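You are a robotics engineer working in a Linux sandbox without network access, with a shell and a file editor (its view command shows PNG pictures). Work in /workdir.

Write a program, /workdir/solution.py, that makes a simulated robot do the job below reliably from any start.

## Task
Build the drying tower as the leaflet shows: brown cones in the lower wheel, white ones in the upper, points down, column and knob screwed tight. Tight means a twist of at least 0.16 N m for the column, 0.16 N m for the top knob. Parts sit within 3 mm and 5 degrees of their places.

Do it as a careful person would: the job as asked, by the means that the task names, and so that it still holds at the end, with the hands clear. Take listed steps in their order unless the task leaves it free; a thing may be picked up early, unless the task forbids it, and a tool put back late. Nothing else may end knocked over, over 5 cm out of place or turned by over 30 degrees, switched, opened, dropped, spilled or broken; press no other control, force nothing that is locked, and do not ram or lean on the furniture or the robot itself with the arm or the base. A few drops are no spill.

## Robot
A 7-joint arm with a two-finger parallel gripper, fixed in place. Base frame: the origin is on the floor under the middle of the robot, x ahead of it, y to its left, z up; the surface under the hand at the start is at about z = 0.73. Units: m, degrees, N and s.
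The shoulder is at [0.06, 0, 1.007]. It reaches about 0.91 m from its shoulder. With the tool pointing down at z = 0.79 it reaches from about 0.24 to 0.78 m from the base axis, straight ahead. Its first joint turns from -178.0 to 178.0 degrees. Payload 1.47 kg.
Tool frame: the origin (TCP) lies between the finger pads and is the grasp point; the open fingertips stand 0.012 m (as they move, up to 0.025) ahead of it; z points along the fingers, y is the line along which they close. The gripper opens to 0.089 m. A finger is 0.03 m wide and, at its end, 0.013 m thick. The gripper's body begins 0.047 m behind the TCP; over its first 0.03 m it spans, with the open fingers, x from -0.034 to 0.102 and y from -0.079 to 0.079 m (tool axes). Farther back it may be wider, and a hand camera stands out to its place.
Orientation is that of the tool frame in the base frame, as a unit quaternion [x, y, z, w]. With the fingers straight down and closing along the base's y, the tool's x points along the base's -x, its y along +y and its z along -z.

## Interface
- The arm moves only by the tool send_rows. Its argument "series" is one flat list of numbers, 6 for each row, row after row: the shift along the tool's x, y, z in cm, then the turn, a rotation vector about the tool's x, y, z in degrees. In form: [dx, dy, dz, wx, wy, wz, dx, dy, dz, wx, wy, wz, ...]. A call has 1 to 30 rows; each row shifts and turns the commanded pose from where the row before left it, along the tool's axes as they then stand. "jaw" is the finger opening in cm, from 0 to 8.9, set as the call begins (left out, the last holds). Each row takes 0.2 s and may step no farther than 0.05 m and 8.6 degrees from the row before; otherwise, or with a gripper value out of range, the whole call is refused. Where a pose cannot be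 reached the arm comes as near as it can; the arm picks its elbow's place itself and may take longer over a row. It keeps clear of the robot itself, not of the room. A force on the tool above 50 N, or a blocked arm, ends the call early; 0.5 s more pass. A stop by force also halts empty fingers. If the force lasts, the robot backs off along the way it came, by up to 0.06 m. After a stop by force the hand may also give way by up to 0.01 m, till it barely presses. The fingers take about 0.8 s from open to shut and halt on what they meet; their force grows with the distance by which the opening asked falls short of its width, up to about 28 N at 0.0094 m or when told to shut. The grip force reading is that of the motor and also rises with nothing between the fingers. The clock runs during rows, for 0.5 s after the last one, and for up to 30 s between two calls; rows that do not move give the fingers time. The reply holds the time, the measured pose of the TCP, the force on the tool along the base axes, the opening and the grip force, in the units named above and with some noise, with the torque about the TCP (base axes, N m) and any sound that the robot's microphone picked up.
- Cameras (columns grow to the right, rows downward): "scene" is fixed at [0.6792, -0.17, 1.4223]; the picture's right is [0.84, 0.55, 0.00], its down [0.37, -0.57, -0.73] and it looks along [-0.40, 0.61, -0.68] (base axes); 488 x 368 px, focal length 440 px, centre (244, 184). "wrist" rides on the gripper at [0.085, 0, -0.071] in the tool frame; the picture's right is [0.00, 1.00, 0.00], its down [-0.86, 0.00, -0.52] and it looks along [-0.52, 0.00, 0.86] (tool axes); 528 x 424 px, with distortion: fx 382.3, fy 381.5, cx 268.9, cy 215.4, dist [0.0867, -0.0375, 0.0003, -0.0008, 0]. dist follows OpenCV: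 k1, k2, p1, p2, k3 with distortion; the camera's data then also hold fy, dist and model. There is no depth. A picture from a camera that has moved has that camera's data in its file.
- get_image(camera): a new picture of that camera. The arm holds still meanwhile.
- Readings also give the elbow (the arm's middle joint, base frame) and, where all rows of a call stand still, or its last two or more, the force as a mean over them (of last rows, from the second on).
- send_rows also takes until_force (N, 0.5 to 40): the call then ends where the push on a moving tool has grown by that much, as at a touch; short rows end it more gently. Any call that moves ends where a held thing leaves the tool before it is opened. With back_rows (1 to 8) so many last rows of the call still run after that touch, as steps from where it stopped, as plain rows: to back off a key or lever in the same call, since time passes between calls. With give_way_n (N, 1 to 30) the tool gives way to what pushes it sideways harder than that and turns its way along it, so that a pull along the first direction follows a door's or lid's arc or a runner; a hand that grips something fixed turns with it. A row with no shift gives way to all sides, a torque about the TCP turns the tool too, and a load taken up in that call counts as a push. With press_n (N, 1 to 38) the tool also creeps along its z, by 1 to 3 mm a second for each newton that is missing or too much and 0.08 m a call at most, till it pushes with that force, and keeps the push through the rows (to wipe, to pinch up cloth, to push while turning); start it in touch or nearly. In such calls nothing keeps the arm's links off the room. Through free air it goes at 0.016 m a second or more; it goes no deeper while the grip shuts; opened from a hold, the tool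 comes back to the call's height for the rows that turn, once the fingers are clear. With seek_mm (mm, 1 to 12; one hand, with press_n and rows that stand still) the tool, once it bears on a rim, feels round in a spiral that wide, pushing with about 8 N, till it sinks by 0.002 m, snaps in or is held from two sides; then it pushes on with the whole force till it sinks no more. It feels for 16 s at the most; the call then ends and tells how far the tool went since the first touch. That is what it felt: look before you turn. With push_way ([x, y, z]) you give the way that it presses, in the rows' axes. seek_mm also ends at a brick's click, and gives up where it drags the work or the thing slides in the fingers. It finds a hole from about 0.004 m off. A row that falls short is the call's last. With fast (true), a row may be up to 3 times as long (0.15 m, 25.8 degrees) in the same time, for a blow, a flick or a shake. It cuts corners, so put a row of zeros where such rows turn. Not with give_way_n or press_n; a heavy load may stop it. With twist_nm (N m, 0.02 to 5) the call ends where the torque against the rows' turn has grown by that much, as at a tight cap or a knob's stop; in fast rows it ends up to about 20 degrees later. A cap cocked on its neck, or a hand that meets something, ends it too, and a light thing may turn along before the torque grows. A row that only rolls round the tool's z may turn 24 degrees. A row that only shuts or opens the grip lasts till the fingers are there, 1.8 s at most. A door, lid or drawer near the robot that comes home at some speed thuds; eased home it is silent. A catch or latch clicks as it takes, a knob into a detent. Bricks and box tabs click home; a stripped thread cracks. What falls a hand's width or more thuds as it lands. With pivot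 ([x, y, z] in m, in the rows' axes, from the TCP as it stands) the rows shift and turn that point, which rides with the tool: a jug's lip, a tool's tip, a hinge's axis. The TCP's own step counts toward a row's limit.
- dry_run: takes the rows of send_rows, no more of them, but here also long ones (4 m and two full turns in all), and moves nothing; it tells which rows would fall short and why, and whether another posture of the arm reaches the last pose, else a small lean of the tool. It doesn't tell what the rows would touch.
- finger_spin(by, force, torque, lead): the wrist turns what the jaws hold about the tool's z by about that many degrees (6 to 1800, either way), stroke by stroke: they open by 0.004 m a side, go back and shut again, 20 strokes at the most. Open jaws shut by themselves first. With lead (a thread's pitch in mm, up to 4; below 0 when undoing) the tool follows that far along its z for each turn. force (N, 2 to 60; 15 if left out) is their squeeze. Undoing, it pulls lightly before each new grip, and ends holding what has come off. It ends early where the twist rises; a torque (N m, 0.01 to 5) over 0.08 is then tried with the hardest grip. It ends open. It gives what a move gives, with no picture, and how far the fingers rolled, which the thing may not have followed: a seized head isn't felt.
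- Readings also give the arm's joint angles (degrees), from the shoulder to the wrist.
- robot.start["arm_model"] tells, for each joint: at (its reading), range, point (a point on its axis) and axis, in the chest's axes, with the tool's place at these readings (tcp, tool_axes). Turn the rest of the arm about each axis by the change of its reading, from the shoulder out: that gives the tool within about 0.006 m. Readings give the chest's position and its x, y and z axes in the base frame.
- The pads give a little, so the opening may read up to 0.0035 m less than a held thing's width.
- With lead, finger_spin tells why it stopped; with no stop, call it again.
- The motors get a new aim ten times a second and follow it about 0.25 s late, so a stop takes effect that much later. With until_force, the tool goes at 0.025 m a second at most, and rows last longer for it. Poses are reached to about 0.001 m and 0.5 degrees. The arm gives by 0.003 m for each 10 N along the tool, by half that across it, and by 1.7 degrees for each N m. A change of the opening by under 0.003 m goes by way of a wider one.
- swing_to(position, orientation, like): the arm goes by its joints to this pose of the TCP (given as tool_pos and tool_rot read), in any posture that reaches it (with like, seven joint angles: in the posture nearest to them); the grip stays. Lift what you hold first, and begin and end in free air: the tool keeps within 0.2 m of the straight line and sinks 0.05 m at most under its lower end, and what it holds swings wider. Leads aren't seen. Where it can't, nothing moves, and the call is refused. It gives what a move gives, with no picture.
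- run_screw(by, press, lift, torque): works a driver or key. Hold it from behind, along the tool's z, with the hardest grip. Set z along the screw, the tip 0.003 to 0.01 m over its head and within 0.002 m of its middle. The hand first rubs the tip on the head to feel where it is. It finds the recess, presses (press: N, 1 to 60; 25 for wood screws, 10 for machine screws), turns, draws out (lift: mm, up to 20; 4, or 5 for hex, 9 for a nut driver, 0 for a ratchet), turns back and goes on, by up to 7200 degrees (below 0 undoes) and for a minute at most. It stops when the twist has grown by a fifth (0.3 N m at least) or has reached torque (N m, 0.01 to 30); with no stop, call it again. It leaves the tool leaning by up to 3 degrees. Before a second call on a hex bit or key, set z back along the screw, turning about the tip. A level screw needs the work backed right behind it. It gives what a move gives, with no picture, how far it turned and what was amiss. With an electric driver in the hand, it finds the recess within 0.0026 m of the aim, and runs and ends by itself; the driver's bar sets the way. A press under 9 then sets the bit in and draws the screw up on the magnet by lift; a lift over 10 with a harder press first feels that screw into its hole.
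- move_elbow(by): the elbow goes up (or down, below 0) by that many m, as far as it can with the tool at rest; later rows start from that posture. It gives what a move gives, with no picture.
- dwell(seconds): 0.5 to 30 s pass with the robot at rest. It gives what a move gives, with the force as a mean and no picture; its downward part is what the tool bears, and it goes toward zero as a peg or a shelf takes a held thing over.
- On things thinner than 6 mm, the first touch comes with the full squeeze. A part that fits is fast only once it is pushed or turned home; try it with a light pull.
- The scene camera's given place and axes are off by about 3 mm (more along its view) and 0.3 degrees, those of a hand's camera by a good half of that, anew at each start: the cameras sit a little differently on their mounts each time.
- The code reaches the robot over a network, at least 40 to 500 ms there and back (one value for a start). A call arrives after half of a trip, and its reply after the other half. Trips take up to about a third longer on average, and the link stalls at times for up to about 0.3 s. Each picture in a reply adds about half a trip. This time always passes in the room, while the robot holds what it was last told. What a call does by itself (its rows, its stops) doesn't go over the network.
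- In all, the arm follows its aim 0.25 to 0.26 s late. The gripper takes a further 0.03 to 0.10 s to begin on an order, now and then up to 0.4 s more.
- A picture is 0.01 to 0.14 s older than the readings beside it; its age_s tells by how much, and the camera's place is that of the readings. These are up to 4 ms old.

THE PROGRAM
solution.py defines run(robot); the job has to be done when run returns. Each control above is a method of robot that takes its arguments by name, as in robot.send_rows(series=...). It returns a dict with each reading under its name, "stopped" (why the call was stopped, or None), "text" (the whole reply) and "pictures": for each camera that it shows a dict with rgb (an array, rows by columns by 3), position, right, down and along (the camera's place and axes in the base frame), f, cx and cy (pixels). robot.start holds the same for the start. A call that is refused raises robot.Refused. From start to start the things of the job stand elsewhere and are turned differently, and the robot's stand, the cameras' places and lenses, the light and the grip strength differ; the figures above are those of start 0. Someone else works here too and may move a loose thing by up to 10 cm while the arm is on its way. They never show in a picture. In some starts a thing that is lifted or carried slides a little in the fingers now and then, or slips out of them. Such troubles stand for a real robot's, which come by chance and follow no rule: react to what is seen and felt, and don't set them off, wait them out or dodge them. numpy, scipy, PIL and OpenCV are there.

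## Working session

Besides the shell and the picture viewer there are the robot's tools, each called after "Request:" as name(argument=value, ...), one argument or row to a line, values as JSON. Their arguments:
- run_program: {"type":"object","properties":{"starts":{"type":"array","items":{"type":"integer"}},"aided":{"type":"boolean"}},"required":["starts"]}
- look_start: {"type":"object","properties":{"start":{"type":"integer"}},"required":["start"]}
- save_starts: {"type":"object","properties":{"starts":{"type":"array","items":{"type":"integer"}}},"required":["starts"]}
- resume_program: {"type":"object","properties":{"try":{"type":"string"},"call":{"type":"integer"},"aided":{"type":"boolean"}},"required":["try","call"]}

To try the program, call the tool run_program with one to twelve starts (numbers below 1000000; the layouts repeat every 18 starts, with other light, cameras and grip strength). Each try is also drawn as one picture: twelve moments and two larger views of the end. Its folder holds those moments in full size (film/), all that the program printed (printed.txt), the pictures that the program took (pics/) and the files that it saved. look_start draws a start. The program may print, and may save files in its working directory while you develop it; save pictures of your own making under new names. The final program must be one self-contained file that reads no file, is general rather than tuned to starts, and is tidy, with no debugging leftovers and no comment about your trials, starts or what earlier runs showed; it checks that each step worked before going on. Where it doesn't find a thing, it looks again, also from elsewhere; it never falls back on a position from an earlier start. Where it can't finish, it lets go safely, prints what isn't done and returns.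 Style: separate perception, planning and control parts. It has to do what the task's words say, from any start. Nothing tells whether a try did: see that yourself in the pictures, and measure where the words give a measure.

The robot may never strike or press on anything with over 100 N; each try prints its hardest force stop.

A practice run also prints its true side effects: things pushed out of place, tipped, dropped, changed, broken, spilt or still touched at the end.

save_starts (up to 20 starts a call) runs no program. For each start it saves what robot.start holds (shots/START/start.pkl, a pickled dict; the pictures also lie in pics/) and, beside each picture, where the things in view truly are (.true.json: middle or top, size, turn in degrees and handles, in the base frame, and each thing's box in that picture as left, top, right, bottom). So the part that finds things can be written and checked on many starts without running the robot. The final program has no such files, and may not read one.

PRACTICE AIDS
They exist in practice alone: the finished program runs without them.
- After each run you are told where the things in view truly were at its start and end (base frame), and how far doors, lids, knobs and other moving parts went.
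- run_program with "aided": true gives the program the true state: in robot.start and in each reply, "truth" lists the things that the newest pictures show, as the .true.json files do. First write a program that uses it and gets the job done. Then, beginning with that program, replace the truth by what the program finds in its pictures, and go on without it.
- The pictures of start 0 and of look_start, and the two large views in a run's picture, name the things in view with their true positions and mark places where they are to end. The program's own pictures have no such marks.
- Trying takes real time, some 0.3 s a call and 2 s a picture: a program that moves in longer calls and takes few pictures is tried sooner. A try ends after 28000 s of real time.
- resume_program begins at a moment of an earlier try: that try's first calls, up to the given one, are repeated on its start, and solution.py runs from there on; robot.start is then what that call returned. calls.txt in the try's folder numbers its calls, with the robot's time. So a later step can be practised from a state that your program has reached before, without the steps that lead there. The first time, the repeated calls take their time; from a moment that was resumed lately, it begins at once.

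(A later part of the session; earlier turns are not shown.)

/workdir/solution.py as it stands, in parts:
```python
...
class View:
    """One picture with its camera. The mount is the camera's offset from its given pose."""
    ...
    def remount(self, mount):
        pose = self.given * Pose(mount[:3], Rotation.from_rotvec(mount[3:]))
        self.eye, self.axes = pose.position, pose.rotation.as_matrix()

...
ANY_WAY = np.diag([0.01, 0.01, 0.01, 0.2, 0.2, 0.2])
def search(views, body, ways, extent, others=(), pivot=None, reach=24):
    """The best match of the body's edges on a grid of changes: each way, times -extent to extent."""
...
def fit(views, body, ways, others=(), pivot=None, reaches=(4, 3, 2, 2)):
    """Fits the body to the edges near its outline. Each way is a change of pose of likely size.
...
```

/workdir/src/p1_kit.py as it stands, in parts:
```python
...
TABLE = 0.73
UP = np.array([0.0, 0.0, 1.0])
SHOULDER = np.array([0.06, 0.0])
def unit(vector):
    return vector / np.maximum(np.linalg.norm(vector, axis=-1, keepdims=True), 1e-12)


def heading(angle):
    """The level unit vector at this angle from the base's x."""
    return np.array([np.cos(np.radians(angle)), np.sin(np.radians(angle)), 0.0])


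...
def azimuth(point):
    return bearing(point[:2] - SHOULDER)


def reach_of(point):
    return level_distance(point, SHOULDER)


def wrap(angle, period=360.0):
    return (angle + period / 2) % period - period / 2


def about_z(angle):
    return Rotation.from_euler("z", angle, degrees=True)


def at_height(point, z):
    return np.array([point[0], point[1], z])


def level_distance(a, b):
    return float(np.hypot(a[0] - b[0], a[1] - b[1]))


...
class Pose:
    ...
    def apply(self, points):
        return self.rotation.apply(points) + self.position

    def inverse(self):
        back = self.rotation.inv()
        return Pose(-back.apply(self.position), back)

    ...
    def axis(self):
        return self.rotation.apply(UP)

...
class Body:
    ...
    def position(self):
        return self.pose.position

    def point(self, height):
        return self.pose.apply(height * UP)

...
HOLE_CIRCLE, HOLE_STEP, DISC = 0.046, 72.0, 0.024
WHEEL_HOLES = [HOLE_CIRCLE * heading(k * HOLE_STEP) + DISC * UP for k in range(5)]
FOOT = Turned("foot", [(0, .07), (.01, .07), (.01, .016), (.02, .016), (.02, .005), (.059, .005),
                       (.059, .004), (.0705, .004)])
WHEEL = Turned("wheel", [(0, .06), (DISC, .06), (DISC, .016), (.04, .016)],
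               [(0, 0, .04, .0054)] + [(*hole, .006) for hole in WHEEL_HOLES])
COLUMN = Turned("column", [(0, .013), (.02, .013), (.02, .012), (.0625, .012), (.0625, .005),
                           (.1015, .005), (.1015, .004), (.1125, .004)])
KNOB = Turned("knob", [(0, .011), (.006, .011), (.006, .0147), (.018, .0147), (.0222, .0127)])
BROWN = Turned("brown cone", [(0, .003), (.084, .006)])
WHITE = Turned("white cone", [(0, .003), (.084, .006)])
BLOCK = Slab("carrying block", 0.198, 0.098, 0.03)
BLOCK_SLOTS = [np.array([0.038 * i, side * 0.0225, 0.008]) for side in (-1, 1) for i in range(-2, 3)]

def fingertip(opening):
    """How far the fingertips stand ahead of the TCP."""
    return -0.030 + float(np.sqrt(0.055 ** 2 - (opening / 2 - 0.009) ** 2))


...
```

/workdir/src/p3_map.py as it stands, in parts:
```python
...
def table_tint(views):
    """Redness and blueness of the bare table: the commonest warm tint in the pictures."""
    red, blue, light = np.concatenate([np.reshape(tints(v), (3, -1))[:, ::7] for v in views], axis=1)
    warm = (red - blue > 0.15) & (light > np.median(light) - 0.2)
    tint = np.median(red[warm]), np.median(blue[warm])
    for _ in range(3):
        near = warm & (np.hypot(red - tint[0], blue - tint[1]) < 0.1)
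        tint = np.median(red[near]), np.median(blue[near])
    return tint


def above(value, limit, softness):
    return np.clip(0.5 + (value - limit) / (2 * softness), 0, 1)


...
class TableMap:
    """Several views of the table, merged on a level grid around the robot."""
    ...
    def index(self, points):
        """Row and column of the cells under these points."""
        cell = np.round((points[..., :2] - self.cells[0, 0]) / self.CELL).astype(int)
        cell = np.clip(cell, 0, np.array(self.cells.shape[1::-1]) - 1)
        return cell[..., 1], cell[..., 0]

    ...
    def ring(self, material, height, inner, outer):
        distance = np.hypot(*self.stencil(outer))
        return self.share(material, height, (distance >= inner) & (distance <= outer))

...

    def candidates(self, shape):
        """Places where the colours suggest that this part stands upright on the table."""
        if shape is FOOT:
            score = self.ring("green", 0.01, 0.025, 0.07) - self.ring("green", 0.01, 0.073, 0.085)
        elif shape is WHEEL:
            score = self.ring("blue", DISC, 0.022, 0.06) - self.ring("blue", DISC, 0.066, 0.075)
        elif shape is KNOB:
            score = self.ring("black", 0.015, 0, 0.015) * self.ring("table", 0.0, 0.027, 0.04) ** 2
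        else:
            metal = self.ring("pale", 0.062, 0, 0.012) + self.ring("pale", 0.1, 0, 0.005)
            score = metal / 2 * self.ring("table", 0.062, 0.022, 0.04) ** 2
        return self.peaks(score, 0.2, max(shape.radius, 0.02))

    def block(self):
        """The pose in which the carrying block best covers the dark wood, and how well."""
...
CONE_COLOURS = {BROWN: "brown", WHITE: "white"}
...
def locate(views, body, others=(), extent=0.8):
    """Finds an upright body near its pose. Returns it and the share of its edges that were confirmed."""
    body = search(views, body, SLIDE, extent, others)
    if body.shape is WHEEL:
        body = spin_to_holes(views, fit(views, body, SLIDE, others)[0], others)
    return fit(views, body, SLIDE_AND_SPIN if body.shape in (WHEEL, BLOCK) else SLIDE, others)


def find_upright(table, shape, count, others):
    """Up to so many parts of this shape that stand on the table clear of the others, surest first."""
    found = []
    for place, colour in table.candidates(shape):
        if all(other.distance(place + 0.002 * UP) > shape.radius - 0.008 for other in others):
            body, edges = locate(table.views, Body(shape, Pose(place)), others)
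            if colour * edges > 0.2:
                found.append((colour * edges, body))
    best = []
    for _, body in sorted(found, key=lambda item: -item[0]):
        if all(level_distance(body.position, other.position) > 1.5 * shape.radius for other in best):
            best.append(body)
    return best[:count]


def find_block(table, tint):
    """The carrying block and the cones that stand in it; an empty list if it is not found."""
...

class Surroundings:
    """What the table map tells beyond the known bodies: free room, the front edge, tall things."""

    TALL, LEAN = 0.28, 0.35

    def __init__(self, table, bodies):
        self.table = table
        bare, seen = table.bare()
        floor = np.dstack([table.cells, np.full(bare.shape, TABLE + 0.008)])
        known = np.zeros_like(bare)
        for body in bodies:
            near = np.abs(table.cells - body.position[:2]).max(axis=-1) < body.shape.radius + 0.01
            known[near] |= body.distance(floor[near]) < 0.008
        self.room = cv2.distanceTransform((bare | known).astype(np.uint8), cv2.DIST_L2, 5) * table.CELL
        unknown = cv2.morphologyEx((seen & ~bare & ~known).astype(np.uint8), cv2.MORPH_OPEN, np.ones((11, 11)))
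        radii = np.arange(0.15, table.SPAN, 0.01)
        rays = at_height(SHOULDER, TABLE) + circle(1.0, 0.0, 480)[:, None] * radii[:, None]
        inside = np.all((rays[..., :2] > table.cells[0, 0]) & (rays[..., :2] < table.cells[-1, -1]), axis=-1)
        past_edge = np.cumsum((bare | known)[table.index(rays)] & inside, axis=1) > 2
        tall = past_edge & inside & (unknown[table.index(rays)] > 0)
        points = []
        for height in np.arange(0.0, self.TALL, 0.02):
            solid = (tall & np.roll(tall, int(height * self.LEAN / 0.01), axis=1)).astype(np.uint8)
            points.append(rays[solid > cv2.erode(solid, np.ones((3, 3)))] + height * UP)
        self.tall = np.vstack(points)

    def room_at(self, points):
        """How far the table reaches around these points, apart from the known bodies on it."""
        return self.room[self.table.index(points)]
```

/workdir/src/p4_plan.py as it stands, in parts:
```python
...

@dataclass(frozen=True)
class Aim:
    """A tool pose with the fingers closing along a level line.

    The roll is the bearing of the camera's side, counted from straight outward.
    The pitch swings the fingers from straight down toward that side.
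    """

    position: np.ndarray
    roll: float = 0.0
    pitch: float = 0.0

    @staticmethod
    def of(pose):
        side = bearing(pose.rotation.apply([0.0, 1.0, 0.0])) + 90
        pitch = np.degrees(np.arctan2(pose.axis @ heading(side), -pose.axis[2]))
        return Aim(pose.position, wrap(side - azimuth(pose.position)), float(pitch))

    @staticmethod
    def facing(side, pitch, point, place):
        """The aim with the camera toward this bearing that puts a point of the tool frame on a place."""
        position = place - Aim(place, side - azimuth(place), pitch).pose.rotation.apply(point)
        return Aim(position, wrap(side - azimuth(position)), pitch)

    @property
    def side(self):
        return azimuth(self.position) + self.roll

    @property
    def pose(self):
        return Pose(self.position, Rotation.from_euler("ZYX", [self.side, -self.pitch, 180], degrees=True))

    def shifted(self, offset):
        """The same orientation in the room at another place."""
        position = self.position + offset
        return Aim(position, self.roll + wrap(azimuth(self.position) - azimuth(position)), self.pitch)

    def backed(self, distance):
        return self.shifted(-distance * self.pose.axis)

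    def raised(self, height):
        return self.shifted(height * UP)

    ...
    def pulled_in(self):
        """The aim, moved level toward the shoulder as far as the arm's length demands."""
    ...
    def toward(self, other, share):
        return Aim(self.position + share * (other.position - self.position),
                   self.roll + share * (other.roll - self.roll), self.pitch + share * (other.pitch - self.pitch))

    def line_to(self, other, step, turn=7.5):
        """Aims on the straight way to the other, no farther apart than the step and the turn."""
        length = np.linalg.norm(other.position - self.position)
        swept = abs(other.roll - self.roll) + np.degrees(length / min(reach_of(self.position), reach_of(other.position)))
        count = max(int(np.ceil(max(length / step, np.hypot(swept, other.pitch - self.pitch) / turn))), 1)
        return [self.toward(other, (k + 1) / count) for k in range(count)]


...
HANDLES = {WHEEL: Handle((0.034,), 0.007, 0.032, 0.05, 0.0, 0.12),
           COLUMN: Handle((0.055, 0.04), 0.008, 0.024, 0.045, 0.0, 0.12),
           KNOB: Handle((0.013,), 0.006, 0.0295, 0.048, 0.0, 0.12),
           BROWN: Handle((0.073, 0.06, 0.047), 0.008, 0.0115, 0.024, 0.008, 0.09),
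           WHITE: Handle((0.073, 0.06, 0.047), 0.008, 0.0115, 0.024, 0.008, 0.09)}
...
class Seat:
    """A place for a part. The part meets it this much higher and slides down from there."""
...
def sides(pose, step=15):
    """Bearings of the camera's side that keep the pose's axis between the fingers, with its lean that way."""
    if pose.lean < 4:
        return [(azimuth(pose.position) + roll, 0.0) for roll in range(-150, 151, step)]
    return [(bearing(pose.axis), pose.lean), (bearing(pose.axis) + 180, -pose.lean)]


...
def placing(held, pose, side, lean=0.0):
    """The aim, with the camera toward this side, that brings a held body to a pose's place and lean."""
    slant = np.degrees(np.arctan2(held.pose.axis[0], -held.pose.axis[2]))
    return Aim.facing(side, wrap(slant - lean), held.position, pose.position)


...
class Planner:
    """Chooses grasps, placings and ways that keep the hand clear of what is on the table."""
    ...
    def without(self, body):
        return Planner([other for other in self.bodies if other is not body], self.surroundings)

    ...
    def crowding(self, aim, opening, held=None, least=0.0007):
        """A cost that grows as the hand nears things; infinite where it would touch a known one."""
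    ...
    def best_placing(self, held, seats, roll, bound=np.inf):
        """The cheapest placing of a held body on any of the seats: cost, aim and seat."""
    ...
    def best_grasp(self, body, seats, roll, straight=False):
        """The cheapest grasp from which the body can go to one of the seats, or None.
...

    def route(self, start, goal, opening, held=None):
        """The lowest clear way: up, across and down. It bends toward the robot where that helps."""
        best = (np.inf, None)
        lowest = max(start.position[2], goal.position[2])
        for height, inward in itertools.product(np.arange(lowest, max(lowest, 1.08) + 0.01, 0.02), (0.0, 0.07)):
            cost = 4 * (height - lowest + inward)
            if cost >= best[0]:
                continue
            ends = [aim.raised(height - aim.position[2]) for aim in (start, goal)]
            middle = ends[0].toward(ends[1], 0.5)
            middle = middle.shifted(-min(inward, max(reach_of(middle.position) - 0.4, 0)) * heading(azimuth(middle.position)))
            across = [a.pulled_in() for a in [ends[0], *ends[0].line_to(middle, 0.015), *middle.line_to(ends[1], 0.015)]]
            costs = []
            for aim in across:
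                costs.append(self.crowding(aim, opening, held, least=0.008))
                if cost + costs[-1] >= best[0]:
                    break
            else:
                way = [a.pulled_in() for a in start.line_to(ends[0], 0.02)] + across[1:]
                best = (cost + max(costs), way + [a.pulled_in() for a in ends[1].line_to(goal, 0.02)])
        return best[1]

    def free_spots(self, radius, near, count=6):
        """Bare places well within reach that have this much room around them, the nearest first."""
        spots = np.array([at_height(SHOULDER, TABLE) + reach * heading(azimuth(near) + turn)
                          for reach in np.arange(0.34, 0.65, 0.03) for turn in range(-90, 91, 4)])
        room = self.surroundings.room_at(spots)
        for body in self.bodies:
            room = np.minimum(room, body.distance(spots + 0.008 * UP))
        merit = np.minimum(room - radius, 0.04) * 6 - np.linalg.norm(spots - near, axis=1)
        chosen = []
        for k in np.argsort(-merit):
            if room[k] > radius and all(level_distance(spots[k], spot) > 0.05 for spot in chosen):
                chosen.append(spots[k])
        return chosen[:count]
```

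```bash
cd /workdir && python - <<'E'
p=open('src/p1_kit.py').read()
p=p.replace('''

def fingertip(opening):''','''

@dataclass(frozen=True)
class Step:
    """A part as the leaflet mounts it. It meets its stud or hole by `entry` above its final height."""

    shape: Turned
    height: float
    entry: float
    torque: float = 0.0


STEPS = [Step(WHEEL, 0.020, 0.0505), Step(COLUMN, 0.060, 0.0105, torque=0.28), *[Step(BROWN, 0.023, 0.021)] * 5,
         Step(WHEEL, 0.122, 0.0505), Step(KNOB, 0.162, 0.0105, torque=0.23), *[Step(WHITE, 0.125, 0.021)] * 5]
WHEEL_STEPS = [number for number, step in enumerate(STEPS) if step.shape is WHEEL]


@dataclass(frozen=True)
class Tower:
    """The tower so far: where it stands, the hole that each mounted part took, how its wheels are turned."""

    position: np.ndarray
    holes: tuple = ()
    yaws: tuple = (0.0, 0.0)

    @property
    def done(self):
        return len(self.holes)

    @property
    def level(self):
        """Which wheel is the uppermost so far."""
        return int(self.done > WHEEL_STEPS[1])

    @functools.cached_property
    def bodies(self):
        return [Body(FOOT, Pose(self.position)),
                *(Body(STEPS[number].shape, self.place(number, hole)) for number, hole in enumerate(self.holes))]

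    @property
    def disc(self):
        """The uppermost wheel, or the foot while there is none."""
        return [body for body in self.bodies if body.shape in (FOOT, WHEEL)][-1]

    def place(self, number, hole=None):
        turn = about_z(self.yaws[number >= WHEEL_STEPS[1]])
        aside = 0.0 if hole is None else turn.apply(at_height(WHEEL_HOLES[hole], 0.0))
        return Pose(self.position + STEPS[number].height * UP + aside, turn)

    def open_holes(self):
        """The holes that the next part may take; None stands for the tower's axis."""
        if STEPS[self.done].shape not in (BROWN, WHITE):
            return [None]
        return [hole for hole in range(5) if hole not in self.holes[WHEEL_STEPS[self.level]:]]

    def turned(self, level, yaw):
        return replace(self, yaws=(*self.yaws[:level], yaw, *self.yaws[level + 1:]))


def fingertip(opening):''')
open('src/p1_kit.py','w').write(p)

p=open('src/p3_map.py').read()
p=p.replace('''    def candidates(self, shape):
        """Places where the colours suggest that this part stands upright on the table."""''','''    def candidates(self, shape, lift=0.0):
        """Places where the colours suggest that this part stands upright; a wheel may be lifted."""''')
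p=p.replace('''self.ring("blue", DISC, 0.022, 0.06) - self.ring("blue", DISC, 0.066, 0.075)''','''self.ring("blue", lift + DISC, 0.022, 0.06) - self.ring("blue", lift + DISC, 0.066, 0.075)''')
p=p.replace('''def find_upright(''','''def besides(bodies, body):
    return [other for other in bodies if other is not body]


def follow_tower(views, tower, others, extent=0.4):
    """The tower as the views show it near its last place, and the share of its top disc's edges confirmed."""
    disc = tower.disc
    seen, share = locate(views, disc, [*besides(tower.bodies, disc), *others], extent)
    if disc.shape is WHEEL:
        tower = tower.turned(tower.level, disc.pose.yaw + wrap(seen.pose.yaw - disc.pose.yaw, HOLE_STEP))
    if level_distance(seen.position, disc.position) > 0.0012:
        tower = replace(tower, position=at_height(seen.position, TABLE))
    return tower, share


def held_pose(view, held, others):
    """The held body as the picture shows it in the tool frame, and the share of its edges confirmed."""
    across, closing, along = view.tool.rotation.as_matrix().T
    body, pad = Body(held.shape, view.tool * held.pose), view.tool.apply(0.017 * UP)
    still = np.zeros(3)
    body = search([view], body, np.array([[*across * 0.003, *still], [*along * 0.01, *still]]), 1.0, others)
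    ways = [[*across * 0.001, *still], [*along * 0.005, *still], [*still, *closing * 0.02]]
    if held.shape is WHEEL:
        ways.append([*np.cross(body.pose.axis * 0.1, pad - body.position), *body.pose.axis * 0.1])
    body, share = fit([view], body, np.array(ways), others, pad)
    return Body(held.shape, view.tool.inverse() * body.pose), share


def seated_pose(views, body, others):
    """A mounted body as the views show it: it may ride high or lean."""
    body = search(views, body, ANY_WAY[[2]], 1.2, others)
    return fit(views, body, ANY_WAY[2:5] * 0.3, others)


def find_upright(''')
p=p.replace('''class Surroundings:''','''def find_tower(table, tower):
    """The tower, at its last place or elsewhere on the table; None if it is not found."""
    lift = tower.disc.position[2] - TABLE if tower else 0.0
    trials = [replace(tower, position=place) if tower else Tower(place)
              for place, _ in table.candidates(tower.disc.shape if tower else FOOT, lift)[:3]]
    best = (0.3, None)
    for trial in [tower] * bool(tower) + trials:
        trial, share = follow_tower(table.views, trial, [], 0.8)
        if share > best[0] + 0.1:
            best = (share, trial)
    return best[1]


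class Surroundings:''')
p+='''

class Scene:
    """What is known of the table: the tower, the loose parts, the block and the surroundings."""

    def __init__(self):
        self.tower, self.loose, self.tint, self.surroundings = None, [], None, None

    @property
    def bodies(self):
        return (self.tower.bodies if self.tower else []) + self.loose

    def wanted(self, shape):
        """How many parts of this shape are neither mounted nor found."""
        needed = [step for step in STEPS[self.tower.done if self.tower else 0:] if step.shape is shape]
        return len(needed) - sum(body.shape is shape for body in self.loose)

    def survey(self, views):
        """Finds everything anew in views from above. Tells whether the tower and all parts were found."""
        self.tint = table_tint(views)
        table = TableMap(views, self.tint)
        tower = find_tower(table, self.tower)
        self.tower = tower or self.tower
        self.loose = find_block(table, self.tint)
        for shape in (WHEEL, KNOB, COLUMN):
            if self.wanted(shape):
                self.loose += find_upright(table, shape, self.wanted(shape), self.bodies)
        self.surroundings = Surroundings(table, self.bodies)
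        return bool(tower) and all(self.wanted(step.shape) <= 0 for step in STEPS)
'''
open('src/p3_map.py','w').write(p)

p=open('src/p4_plan.py').read()
p=p.replace('''Planner([other for other in self.bodies if other is not body], self.surroundings)''','''Planner(besides(self.bodies, body), self.surroundings)''')
a=p.index('    def route('); b=p.index('    def free_spots')
p=p[:a]+'''    def route(self, start, goal, opening, held=None):
        """The lowest clear way as three legs: up, across and down. None if there is no way."""
        best = (np.inf, None)
        lowest = max(start.position[2], goal.position[2])
        for height, inward in itertools.product(np.arange(lowest, max(lowest, 1.08) + 0.01, 0.015), (0.0, 0.07)):
            cost = 12 * (height - lowest + inward)
            first, last = (aim.raised(height - aim.position[2]) for aim in (start, goal))
            middle = first.toward(last, 0.5)
            if inward and reach_of(middle.position) < 0.45:
                continue
            middle = middle.shifted(-inward * heading(azimuth(middle.position)))
            worst = 0.0
            for aim in [*first.line_to(middle, 0.012), *middle.line_to(last, 0.012)]:
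                if cost + worst < best[0]:
                    worst = max(worst, self.crowding(aim.pulled_in(), opening, held, least=0.008))
            if cost + worst < best[0]:
                best = (cost + worst, [(start, first), (first, middle, last), (last, goal)])
        return best[1] and [[aim.pulled_in() for a, b in zip(leg, leg[1:]) for aim in a.line_to(b, 0.035)]
                            for leg in best[1]]

'''+p[b:]
open('src/p4_plan.py','w').write(p)
E
cat > src/p5_arm.py <<'E'


# ======================================================================================
# Control
# ======================================================================================

class Setback(Exception):
    """A step did not work out, but the job may go on after a new look at the table."""


class Dropped(Setback):
    """The part has left the fingers."""


class Arm:
    """The robot's calls. Rows are relative, so the commanded pose is tracked here."""

    def __init__(self, robot):
        self.robot = robot
        self.mount = np.zeros(6)
        self.read(robot.start)
        self.commanded, self.exact = self.tool, False

    def read(self, reply):
        self.tool = Pose(np.array(reply["tool_pos"]), Rotation.from_quat(reply["tool_rot"]))
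        self.opening, self.joints = reply["opening"], reply["joint angles"]
        self.stopped = reply.get("stopped")

    def call(self, control, ends_at=None, **arguments):
        """Makes a call that should leave the commanded pose at `ends_at`. Tells whether it ran to its end."""
        try:
            self.read(getattr(self.robot, control)(**arguments))
        except self.robot.Refused as refusal:
            raise Setback(f"the robot refused a call: {refusal}") from refusal
        if self.stopped or ends_at is None:
            self.commanded, self.exact = self.tool, False
        else:
            self.commanded = ends_at
        if self.stopped and "left the tool" in self.stopped:
            raise Dropped("the part slipped out of the fingers")
        return not self.stopped

    @property
    def aim(self):
        return Aim.of(self.commanded)

    def send(self, poses, **options):
        """Sends the tool through the poses, a row for each. Tells whether it got to the end."""
        for first in range(0, len(poses), 30):
            way = [self.commanded, *poses[first:first + 30]]
            rows = [a.inverse() * b for a, b in zip(way, way[1:])]
            series = [float(x) for row in rows for x in (*row.position * 100, *row.rotation.as_rotvec(degrees=True))]
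            if not self.call("send_rows", way[-1], series=series, **options):
                return False
        return True

    def move(self, *aims, **options):
        """Moves through free air by way of the aims, and eases into the last one."""
        way = [self.aim]
        for aim in aims:
            way += way[-1].line_to(aim, 0.036, 8.0)
        way[-1:] = [way[-2].toward(way[-1], share) for share in (0.6, 0.85, 0.96, 1.0)]
        if not self.send([aim.pose for aim in way[1:]], **options):
            raise Setback(f"a move was stopped: {self.stopped}")
        if np.linalg.norm(self.tool.position - self.commanded.position) > 0.006:
            self.exact = False
            raise Setback("the arm fell short of its aim")

    def feel(self, offset, force, gentle=0.006):
        """Shifts the tool slowly, and slower still over the last stretch. Tells whether a touch stopped it."""
        start, length, way = self.commanded, np.linalg.norm(offset), unit(offset)
        brisk = max(length - gentle, 0.0)
        marks = [*np.linspace(0, brisk, int(np.ceil(brisk / 0.005)) + 1)[1:],
                 *np.linspace(brisk, length, int(np.ceil((length - brisk) / 0.0015)) + 1)[1:]]
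        if self.send([start.shifted(way * mark) for mark in marks], until_force=force):
            return False
        self.commanded = start.shifted(way * ((self.tool.position - start.position) @ way))
        return True

    def press(self, force, **options):
        """Pushes straight down with this force."""
        down = self.commanded.rotation.inv().apply(-UP).tolist()
        self.call("send_rows", series=[0.0] * 48, press_n=force, push_way=down, **options)

    def spin(self, angle, torque):
        """Turns what the fingers hold along the kit's thread. Tells whether the twist rose to the torque."""
        self.call("finger_spin", by=angle, force=15, torque=torque, lead=float(np.sign(angle)) * 1.25)
        return "torque" in (self.stopped or "")

    def swing(self, aim, like=None):
        """Goes by the joints to the aim, by default with the elbow up; the commanded pose is then exact."""
        like = like or [azimuth(aim.position), 10.0, 0.0, 100.0, 0.0, 80.0, -float(aim.roll)]
        pose = aim.pose
        if not self.call("swing_to", pose, position=pose.position.tolist(),
                         orientation=pose.rotation.as_quat().tolist(), like=like):
            raise Setback(f"a swing was stopped: {self.stopped}")
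        self.exact = True

    def settle(self):
        """Makes the commanded pose exact again after a call that left it in doubt."""
        if not self.exact:
            self.swing(self.aim, self.joints)

    def grip(self, opening):
        self.send([self.commanded], jaw=opening * 100)

    def wait(self, seconds):
        self.call("dwell", self.commanded, seconds=seconds)

    def look(self):
        picture = self.robot.get_image(camera="wrist")["pictures"]["wrist"]
        return View(picture, self.mount, self.tool, self.opening)
E
cat > src/p6_job.py <<'E'


# ======================================================================================
# The job
# ======================================================================================

class Builder:
    """Mounts the parts in the leaflet's order, and checks each step before the next."""

    SURVEYS = [(0.52, (-45, -15, 15, 45)), (0.37, (40, 0, -40)), (0.64, (-60, -30, 0, 30, 60)),
               (0.5, (105, 75, -75, -105))]
    SURE = 0.3

    def __init__(self, robot):
        self.arm, self.scene = Arm(robot), Scene()
        self.held = None
        camera = robot.start["pictures"]["scene"]
        eye, along = np.array(camera["position"]), np.array(camera["along"])
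        self.middle = azimuth(eye + along * (TABLE - eye[2]) / along[2])

    @property
    def planner(self):
        return Planner(self.scene.bodies, self.scene.surroundings)

    def travel(self, goal, opening=None):
        """Goes up, across and down to the goal. An empty hand takes this opening on the way."""
        legs = self.planner.route(self.arm.aim, goal, max(opening or 0.0, self.arm.opening), self.held)
        if not legs:
            raise Setback("there is no clear way")
        for number, leg in enumerate(legs):
            if number == 1:
                self.arm.settle()
                self.arm.move(*leg, **({"jaw": opening * 100} if opening else {}))
            elif np.linalg.norm(leg[-1].position - self.arm.commanded.position) > 0.0005:
                self.arm.move(*leg)

    def survey(self):
        """Looks over the table from above, and from more places while something is missing."""
        here = self.arm.aim
        self.arm.move(*(aim.pulled_in() for aim in here.line_to(here.raised(1.15 - here.position[2]), 0.035)))
        self.arm.grip(0.089)
        views = []
        for reach, turns in self.SURVEYS:
            for turn in turns:
                self.arm.swing(Aim(at_height(SHOULDER, 1.2) + reach * heading(self.middle + turn), 0.0, 31.0))
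                views.append(self.arm.look())
            if self.scene.survey(views):
                break
        if not self.scene.tower:
            raise Setback("the foot was not found")
        return views

    def calibrate(self, surveyed):
        """Measures the hand camera's mount and the foot's place, by looking at the foot from four sides."""
        views = []
        for roll in (-135.0, -45.0, 45.0, 135.0):
            aim = Aim(at_height(self.scene.tower.position, 0.9), roll)
            self.travel(aim.shifted(0.015 * heading(aim.side)))
            views.append(self.arm.look())
        foot, share = locate(views, self.scene.tower.disc)
        wheels = [(body, surveyed) for body in self.scene.loose if body.shape is WHEEL]
        mount = calibrate([(foot, views + surveyed), *wheels]) if share > 0.15 else None
        if mount is None:
            raise Setback("the foot is not where it was")
        self.arm.mount = mount
        for view in views + surveyed:
            view.remount(mount)
        self.scene.tower = Tower(locate(views, foot, extent=0.3)[0].position)
        self.scene.survey(surveyed)

    def confirm(self, body, extent):
        """Looks at a loose part, and corrects its pose."""
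        seen, share = locate([self.arm.look()], body, besides(self.scene.bodies, body), extent)
        if share < self.SURE:
            raise Setback(f"the {body.shape.name} is not where it was")
        body.pose = seen.pose

    def pick(self, body, aim):
        """Takes the body with this grasp, which follows it as the looks correct its pose."""
        handle = HANDLES[body.shape]
        offset = aim.position - body.position
        self.travel(aim.backed(handle.standoff).pulled_in(), handle.wide)
        self.confirm(body, 0.8)
        aim = aim.shifted(body.position + offset - aim.position)
        self.arm.move(aim.backed(0.07))
        if self.arm.feel(aim.position - self.arm.commanded.position, 4):
            raise Setback(f"the fingers met something on their way to the {body.shape.name}")
        self.confirm(body, 0.4)
        if np.linalg.norm(body.position + offset - self.arm.tool.position) > 0.0012:
            self.arm.feel(body.position + offset - self.arm.tool.position, 4)
        pose = self.arm.tool.inverse() * body.pose
        self.arm.grip(handle.shut)
        if abs(self.arm.opening - handle.width) > 0.0032:
            self.arm.grip(handle.wide)
            raise Setback(f"the fingers did not close on the {body.shape.name}")
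        self.held = Body(body.shape, Pose(pose.position * [1, 0, 1], pose.rotation))
        self.scene.loose.remove(body)
        self.arm.move(self.arm.aim.raised(0.03))

    def check_hold(self):
        """Looks how the part sits in the fingers now. Returns the view."""
        view = self.arm.look()
        held, share = held_pose(view, self.held, self.scene.bodies)
        if self.arm.opening < HANDLES[held.shape].width - 0.0032:
            raise Dropped(f"the {held.shape.name} is gone from the fingers")
        if share > self.SURE:
            self.held = held
        return view

    def check_tower(self, view):
        """Corrects the tower's place and the turn of its top wheel from a view."""
        carried = [Body(self.held.shape, view.tool * self.held.pose)] if self.held else []
        tower, share = follow_tower([view], self.scene.tower, self.scene.loose + carried)
        if share > self.SURE:
            self.scene.tower = tower
        return share > self.SURE

    def height_over(self, pose):
        return (self.arm.tool * self.held.pose).position[2] - pose.position[2]

    def lower(self, seat, side, lean, force):
        """Lowers the held part onto the seat until it bears. Returns by how much it stands too high."""
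        self.arm.move(placing(self.held, seat.pose, side, lean).raised(seat.entry + 0.005))
        self.arm.feel(-(seat.entry + 0.012) * UP, force, gentle=0.012)
        return self.height_over(seat.pose)

    def release(self):
        handle, self.held = HANDLES[self.held.shape], None
        self.arm.grip(handle.wide)
        self.arm.move(self.arm.aim.backed(0.045).pulled_in())

    def set_down(self, seats):
        """Puts the held part down on one of the seats, as a loose part. Returns it."""
        _, aim, seat = self.planner.best_placing(self.held, seats, self.arm.aim.roll)
        if aim is None:
            raise Setback(f"there is no place to put the {self.held.shape.name} down")
        self.travel(aim.raised(seat.entry + 0.015))
        self.check_hold()
        lean = seat.pose.lean * np.sign(seat.pose.axis @ heading(aim.side))
        self.lower(seat, aim.side, lean, 3)
        body = Body(self.held.shape, Pose(seat.pose.position, self.arm.tool.rotation * self.held.pose.rotation))
        self.scene.loose.append(body)
        self.release()
        return body

    def rests(self, shape, near):
        """Seats off the tower where a part can stand."""
        if shape in CONE_COLOURS:
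            slots = [block.pose * Pose(slot) for block in self.scene.loose if block.shape is BLOCK
                     for slot in BLOCK_SLOTS]
            return [Seat(slot, 0.022) for slot in slots
                    if all(level_distance(slot.position, body.position) > 0.01 for body in self.scene.loose)]
        return [Seat(Pose(spot)) for spot in self.planner.free_spots(shape.radius + 0.035, near)]

    def seats(self):
        """The seats that the next part may take on the tower, by the hole that each stands for."""
        tower = self.scene.tower
        step = STEPS[tower.done]
        if step.shape is WHEEL:
            tower = tower.turned(tower.done > 0, tower.yaws[0] if tower.done else azimuth(tower.position))
        return {hole: Seat(tower.place(tower.done, hole), step.entry, step.shape is WHEEL)
                for hole in tower.open_holes()}

    def fetch(self, step):
        """Takes a part for this step in a grasp that can mount it; brings it nearer first if need be."""
        for _ in range(4):
            bodies = sorted((body for body in self.scene.loose if body.shape is step.shape),
                            key=lambda body: -reach_of(body.position))
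            if not bodies:
                raise Setback(f"no {step.shape.name} was found")
            for body in bodies:
                aim = self.planner.best_grasp(body, self.seats().values(), self.arm.aim.roll, bool(step.torque))
                if aim:
                    return self.pick(body, aim)
            body = bodies[-1]
            seats = self.rests(body.shape, (body.position + self.scene.tower.position) / 2)
            aim = self.planner.best_grasp(body, seats, self.arm.aim.roll)
            if not aim:
                break
            self.pick(body, aim)
            self.set_down(seats)
        raise Setback(f"the {step.shape.name} cannot be gripped where it is")

    def screw(self, step, seat):
        """Turns the held part down its thread until it is tight."""
        self.arm.press(5)
        self.held = None
        tight = any(self.arm.spin(1800, step.torque) for _ in range(5))
        self.arm.send([self.arm.commanded.shifted(0.01 * k * UP) for k in range(1, 8)])
        self.arm.swing(Aim(at_height(seat.pose.position, self.arm.tool.position[2])))
        if not tight:
            raise Setback(f"the {step.shape.name} did not come tight")

    def mount(self, step):
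        """Brings the held part to the tower and fits it."""
        seats = self.seats()
        _, aim, seat = self.planner.best_placing(self.held, seats.values(), self.arm.aim.roll)
        if aim is None:
            raise Setback(f"the {step.shape.name} cannot reach its place")
        hole = next(hole for hole in seats if seats[hole] is seat)
        for _ in range(3):
            self.travel(aim.raised(step.entry + 0.015))
            self.check_tower(self.check_hold())
            seat = self.seats()[hole]
            high = self.lower(seat, aim.side, 0.0, 2.5 if step.shape in CONE_COLOURS else 4)
            if high < (step.entry + 0.002 if step.torque else 0.003):
                break
            self.arm.move(self.arm.aim.raised(step.entry + 0.015 - high))
        else:
            raise Setback(f"the {step.shape.name} does not go into its place")
        tower = self.scene.tower
        if step.shape is WHEEL:
            tower = tower.turned(tower.done > 0, (self.arm.tool * self.held.pose).yaw)
        if step.torque:
            self.screw(step, seat)
        else:
            self.release()
        self.scene.tower = replace(tower, holes=(*tower.holes, hole))
        self.verify()

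    def verify(self):
        """Looks whether the part mounted last sits in its place."""
        view = self.arm.look()
        self.check_tower(view)
        body = self.scene.tower.bodies[-1]
        seen, share = seated_pose([view], body, besides(self.scene.bodies, body))

    def build(self):
        self.calibrate(self.survey())
        while self.scene.tower.done < len(STEPS):
            step = STEPS[self.scene.tower.done]
            try:
                self.fetch(step)
                self.mount(step)
            except Setback as setback:
                print("SETBACK", setback)
                self.setbacks = getattr(self, "setbacks", 0) + 1
                if self.setbacks > 3:
                    return
                if isinstance(setback, Dropped):
                    self.held = None
                if self.held:
                    self.set_down(self.rests(self.held.shape, self.arm.tool.position))
                self.survey()
        self.arm.move(self.arm.aim.raised(0.06).pulled_in())


def run(robot):
    Builder(robot).build()
E
cat > dev/debug.py <<'E'


# ---- development harness ----
import pickle, time, traceback, sys
np.set_printoptions(precision=1, suppress=True, linewidth=200)
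LOGF = open('dev.log', 'w')
def log(*a):
    print(*a, file=LOGF); LOGF.flush()
def pk(p): return None if p is None else (p.position.tolist(), p.rotation.as_quat().tolist())
def bk(b): return None if b is None else (b.shape.name, pk(b.pose))
class Spy:
    def __init__(s, robot):
        s.r = robot; s.start = robot.start; s.Refused = robot.Refused; s.truth = robot.start.get('truth'); s.n = 0; s.t = 0; s.last = robot.start
    def __getattr__(s, name):
        def f(**k):
            s.n += 1
            r = getattr(s.r, name)(**k)
            if r.get('truth'): s.truth = r['truth']
            if 'time_s' in r: s.t = r['time_s']; s.last = r
            if name not in ('get_image', 'dry_run') and (r.get('stopped') or name == 'finger_spin' or 'press_n' in k):
                extra = [l for l in r['text'].split('\n')[11:] if not l.startswith(('joints allow', 'chest'))]
                log(f'    #{s.n} {name} p={r["tool_pos"]} F={r["force"]} o={r["opening"]}', str(extra)[:(130 if 'seek_mm' not in k else 400)])
            return r
        return f
NAMES = {'foot': 'tower foot', 'wheel': 'cone wheel', 'knob': 'top knob'}
def truth_err(body):
    T = [t for t in (SPY.truth or []) if t['name'] == NAMES.get(body.shape.name, body.shape.name)]
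    if not T: return ''
    c = body.point(body.shape.height / 2); t = min(T, key=lambda t: np.linalg.norm(np.array(t['centre']) - c))
    s = f"err {(c - t['centre']) * 1e3} lean {body.pose.lean:.1f}/{t['tilt']}"
    if body.shape is WHEEL: s += f" yaw {wrap(body.pose.yaw - t['yaw'], 72):.1f}"
    return s
def wrap_fn(name, after):
    f = globals()[name]
    def g(*a, **k):
        r = f(*a, **k); after(r, *a); return r
    globals()[name] = g
LOOKS = []
def run(robot):
    global SPY
    SPY = Spy(robot); B = Builder(SPY); quiet = [0]
    look = Arm.look
    def look2(s):
        v = look(s)
        T = B.scene.tower
        LOOKS.append(dict(n=SPY.n, tag=[f.name for f in traceback.extract_stack()[:-1] if f.name in Builder.__dict__][-3:], tool=pk(s.tool), opening=s.opening, mount=s.mount.tolist(), truth=SPY.truth,
                          held=bk(B.held), loose=[bk(b) for b in B.scene.loose], tower=T and (T.position.tolist(), T.holes, T.yaws), tint=B.scene.tint))
        pickle.dump(LOOKS, open('looks.pkl', 'wb'))
        return v
    Arm.look = look2
    def traced(name):
        f = getattr(Builder, name)
        def g(s, *a, **k):
            d = ' '.join(x.shape.name if hasattr(x, 'shape') and hasattr(x.shape, 'name') else f'r={reach_of(x.position):.3f} roll={x.roll:.0f} pitch={x.pitch:.0f}' if isinstance(x, Aim) else '' for x in a)
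            log(f'#{SPY.n} t={SPY.t} cpu={time.process_time():.0f} {name} {d} J={np.round(s.arm.joints).astype(int).tolist()}')
            return f(s, *a, **k)
        setattr(Builder, name, g)
    for n in ('survey', 'calibrate', 'pick', 'mount', 'set_down', 'screw', 'verify', 'inspect', 'recover'):
        if hasattr(Builder, n): traced(n)
    sv = Scene.survey
    def sv2(s, views):
        quiet[0] += 1; r = sv(s, views); quiet[0] -= 1
        log('  surveyed', r, len(views), ' '.join(f'{b.shape.name[:5]}({reach_of(b.position):.2f}@{azimuth(b.position):.0f}' + (f' lean {b.pose.lean:.0f})' if b.pose.lean > 1 else ')') for b in s.bodies if b.shape not in CONE_COLOURS or b.pose.lean > 1), 'n=%d' % len(s.bodies)); return r
    Scene.survey = sv2
    wrap_fn('locate', lambda r, views, body, *a: quiet[0] or log(f'  locate {body.shape.name} share {r[1]:.2f} moved {(r[0].position - body.position) * 1e3} {wrap(r[0].pose.yaw - body.pose.yaw, 72):.1f}', truth_err(r[0])))
    wrap_fn('held_pose', lambda r, view, held, *a: log(f'  held {held.shape.name} share {r[1]:.2f} at {r[0].position * 1e3} moved {(r[0].position - held.position) * 1e3} turn {(r[0].pose.rotation * held.pose.rotation.inv()).as_rotvec(degrees=True)} o={SPY.last["opening"]}', truth_err(Body(held.shape, view.tool * r[0].pose))))
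    wrap_fn('seated_pose', lambda r, views, body, *a: log(f'  seated {body.shape.name} share {r[1]:.2f} dz {(r[0].position - body.position)[2] * 1e3:.1f} lean {r[0].pose.lean:.1f}', truth_err(body)))
    low = Builder.lower
    def low2(s, *a, **k):
        r = low(s, *a, **k); log(f'  lowered high={r * 1e3:.1f}'); return r
    Builder.lower = low2
    init = Setback.__init__
    def init2(s, *a): log(f'#{SPY.n} !!! SETBACK', *a); init(s, *a)
    Setback.__init__ = init2
    if 'sabotage' in globals(): sabotage(B)
    try: B.build()
    except Exception:
        log(traceback.format_exc()); print('CRASH', traceback.format_exc()[-300:])
    log(f'END #{SPY.n} t={SPY.t} done={B.scene.tower and B.scene.tower.done} cpu={time.process_time():.0f}')
E
cat > build.sh <<'E'
#!/bin/bash
cd /workdir; cat src/p[1-9]*.py "$@" > solution.py; python -c "import ast;ast.parse(open('/workdir/solution.py').read())"
E
chmod +x build.sh; ./build.sh dev/debug.py; wc -l solution.py
```

```text
1487 solution.py
```

Request:
run_program(
  starts=[0],
  aided=true,
)

```text
start 0: the program ran to its end; ended at 613 s after 272 calls; force stops 0; side effects: tower knob on the floor; picture: runs/014_start0/film.png
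truly, at the start (base frame, m): tower foot middle [0.254, 0.35, 0.765], turned -80.0 degrees; cone wheel middle [0.414, 0.527, 0.75], turned -33.0 degrees; cone wheel middle [0.229, 0.634, 0.75], turned -43.0 degrees; brown cone middle [0.431, 0.297, 0.78], turned -41.0 degrees; brown cone middle [0.46, 0.272, 0.78], turned -41.0 degrees; brown cone middle [0.489, 0.248, 0.78], turned -41.0 degrees; brown cone middle [0.517, 0.223, 0.78], turned -41.0 degrees; brown cone middle [0.546, 0.198, 0.78], turned -41.0 degrees; white cone middle [0.46, 0.331, 0.78], turned -41.0 degrees; white cone middle [0.489, 0.307, 0.78], turned -41.0 degrees; white cone middle [0.518, 0.282, 0.78], turned -41.0 degrees; white cone middle [0.547, 0.257, 0.78], turned -41.0 degrees; white cone middle [0.576, 0.233, 0.78], turned -41.0 degrees; column middle [0.031, 0.634, 0.786], turned -31.0 degrees; top knob middle [0.163, 0.55, 0.741], turned -73.0 degrees; carrying block middle [0.503, 0.265, 0.745], turned -41.0 degrees
truly, at the end (base frame, m): tower foot middle [0.254, 0.35, 0.765], turned -80.0 degrees; cone wheel middle [0.254, 0.35, 0.872], turned -89.0 degrees; cone wheel middle [0.254, 0.35, 0.77], turned -78.0 degrees; brown cone middle [0.214, 0.327, 0.795], turned 139.0 degrees; brown cone middle [0.263, 0.305, 0.795], turned -133.0 degrees; brown cone middle [0.3, 0.345, 0.795], turned -68.0 degrees; white cone middle [0.46, 0.331, 0.78], turned -41.0 degrees; white cone middle [0.489, 0.307, 0.78], turned -41.0 degrees; white cone middle [0.518, 0.282, 0.78], turned -41.0 degrees; white cone middle [0.547, 0.257, 0.78], turned -41.0 degrees; white cone middle [0.576, 0.233, 0.78], turned -41.0 degrees; column middle [0.254, 0.35, 0.847], turned -40.0 degrees
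SETBACK the knob did not come tight
SETBACK the knob did not come tight
CRASH at().tolist(), like=like):
                     ^^^^^^^^^^^^^^^^^^^^^^^^^^^^^^^^^^^^^^^^^^^^^^^^^^^^^^^^
  File "solution.py", line 1081, in call
    raise Setback(f"the robot refused a call: {refusal}") from refusal
<run_path>.Setback: the robot refused a call: it found no way there; nothing moved
```

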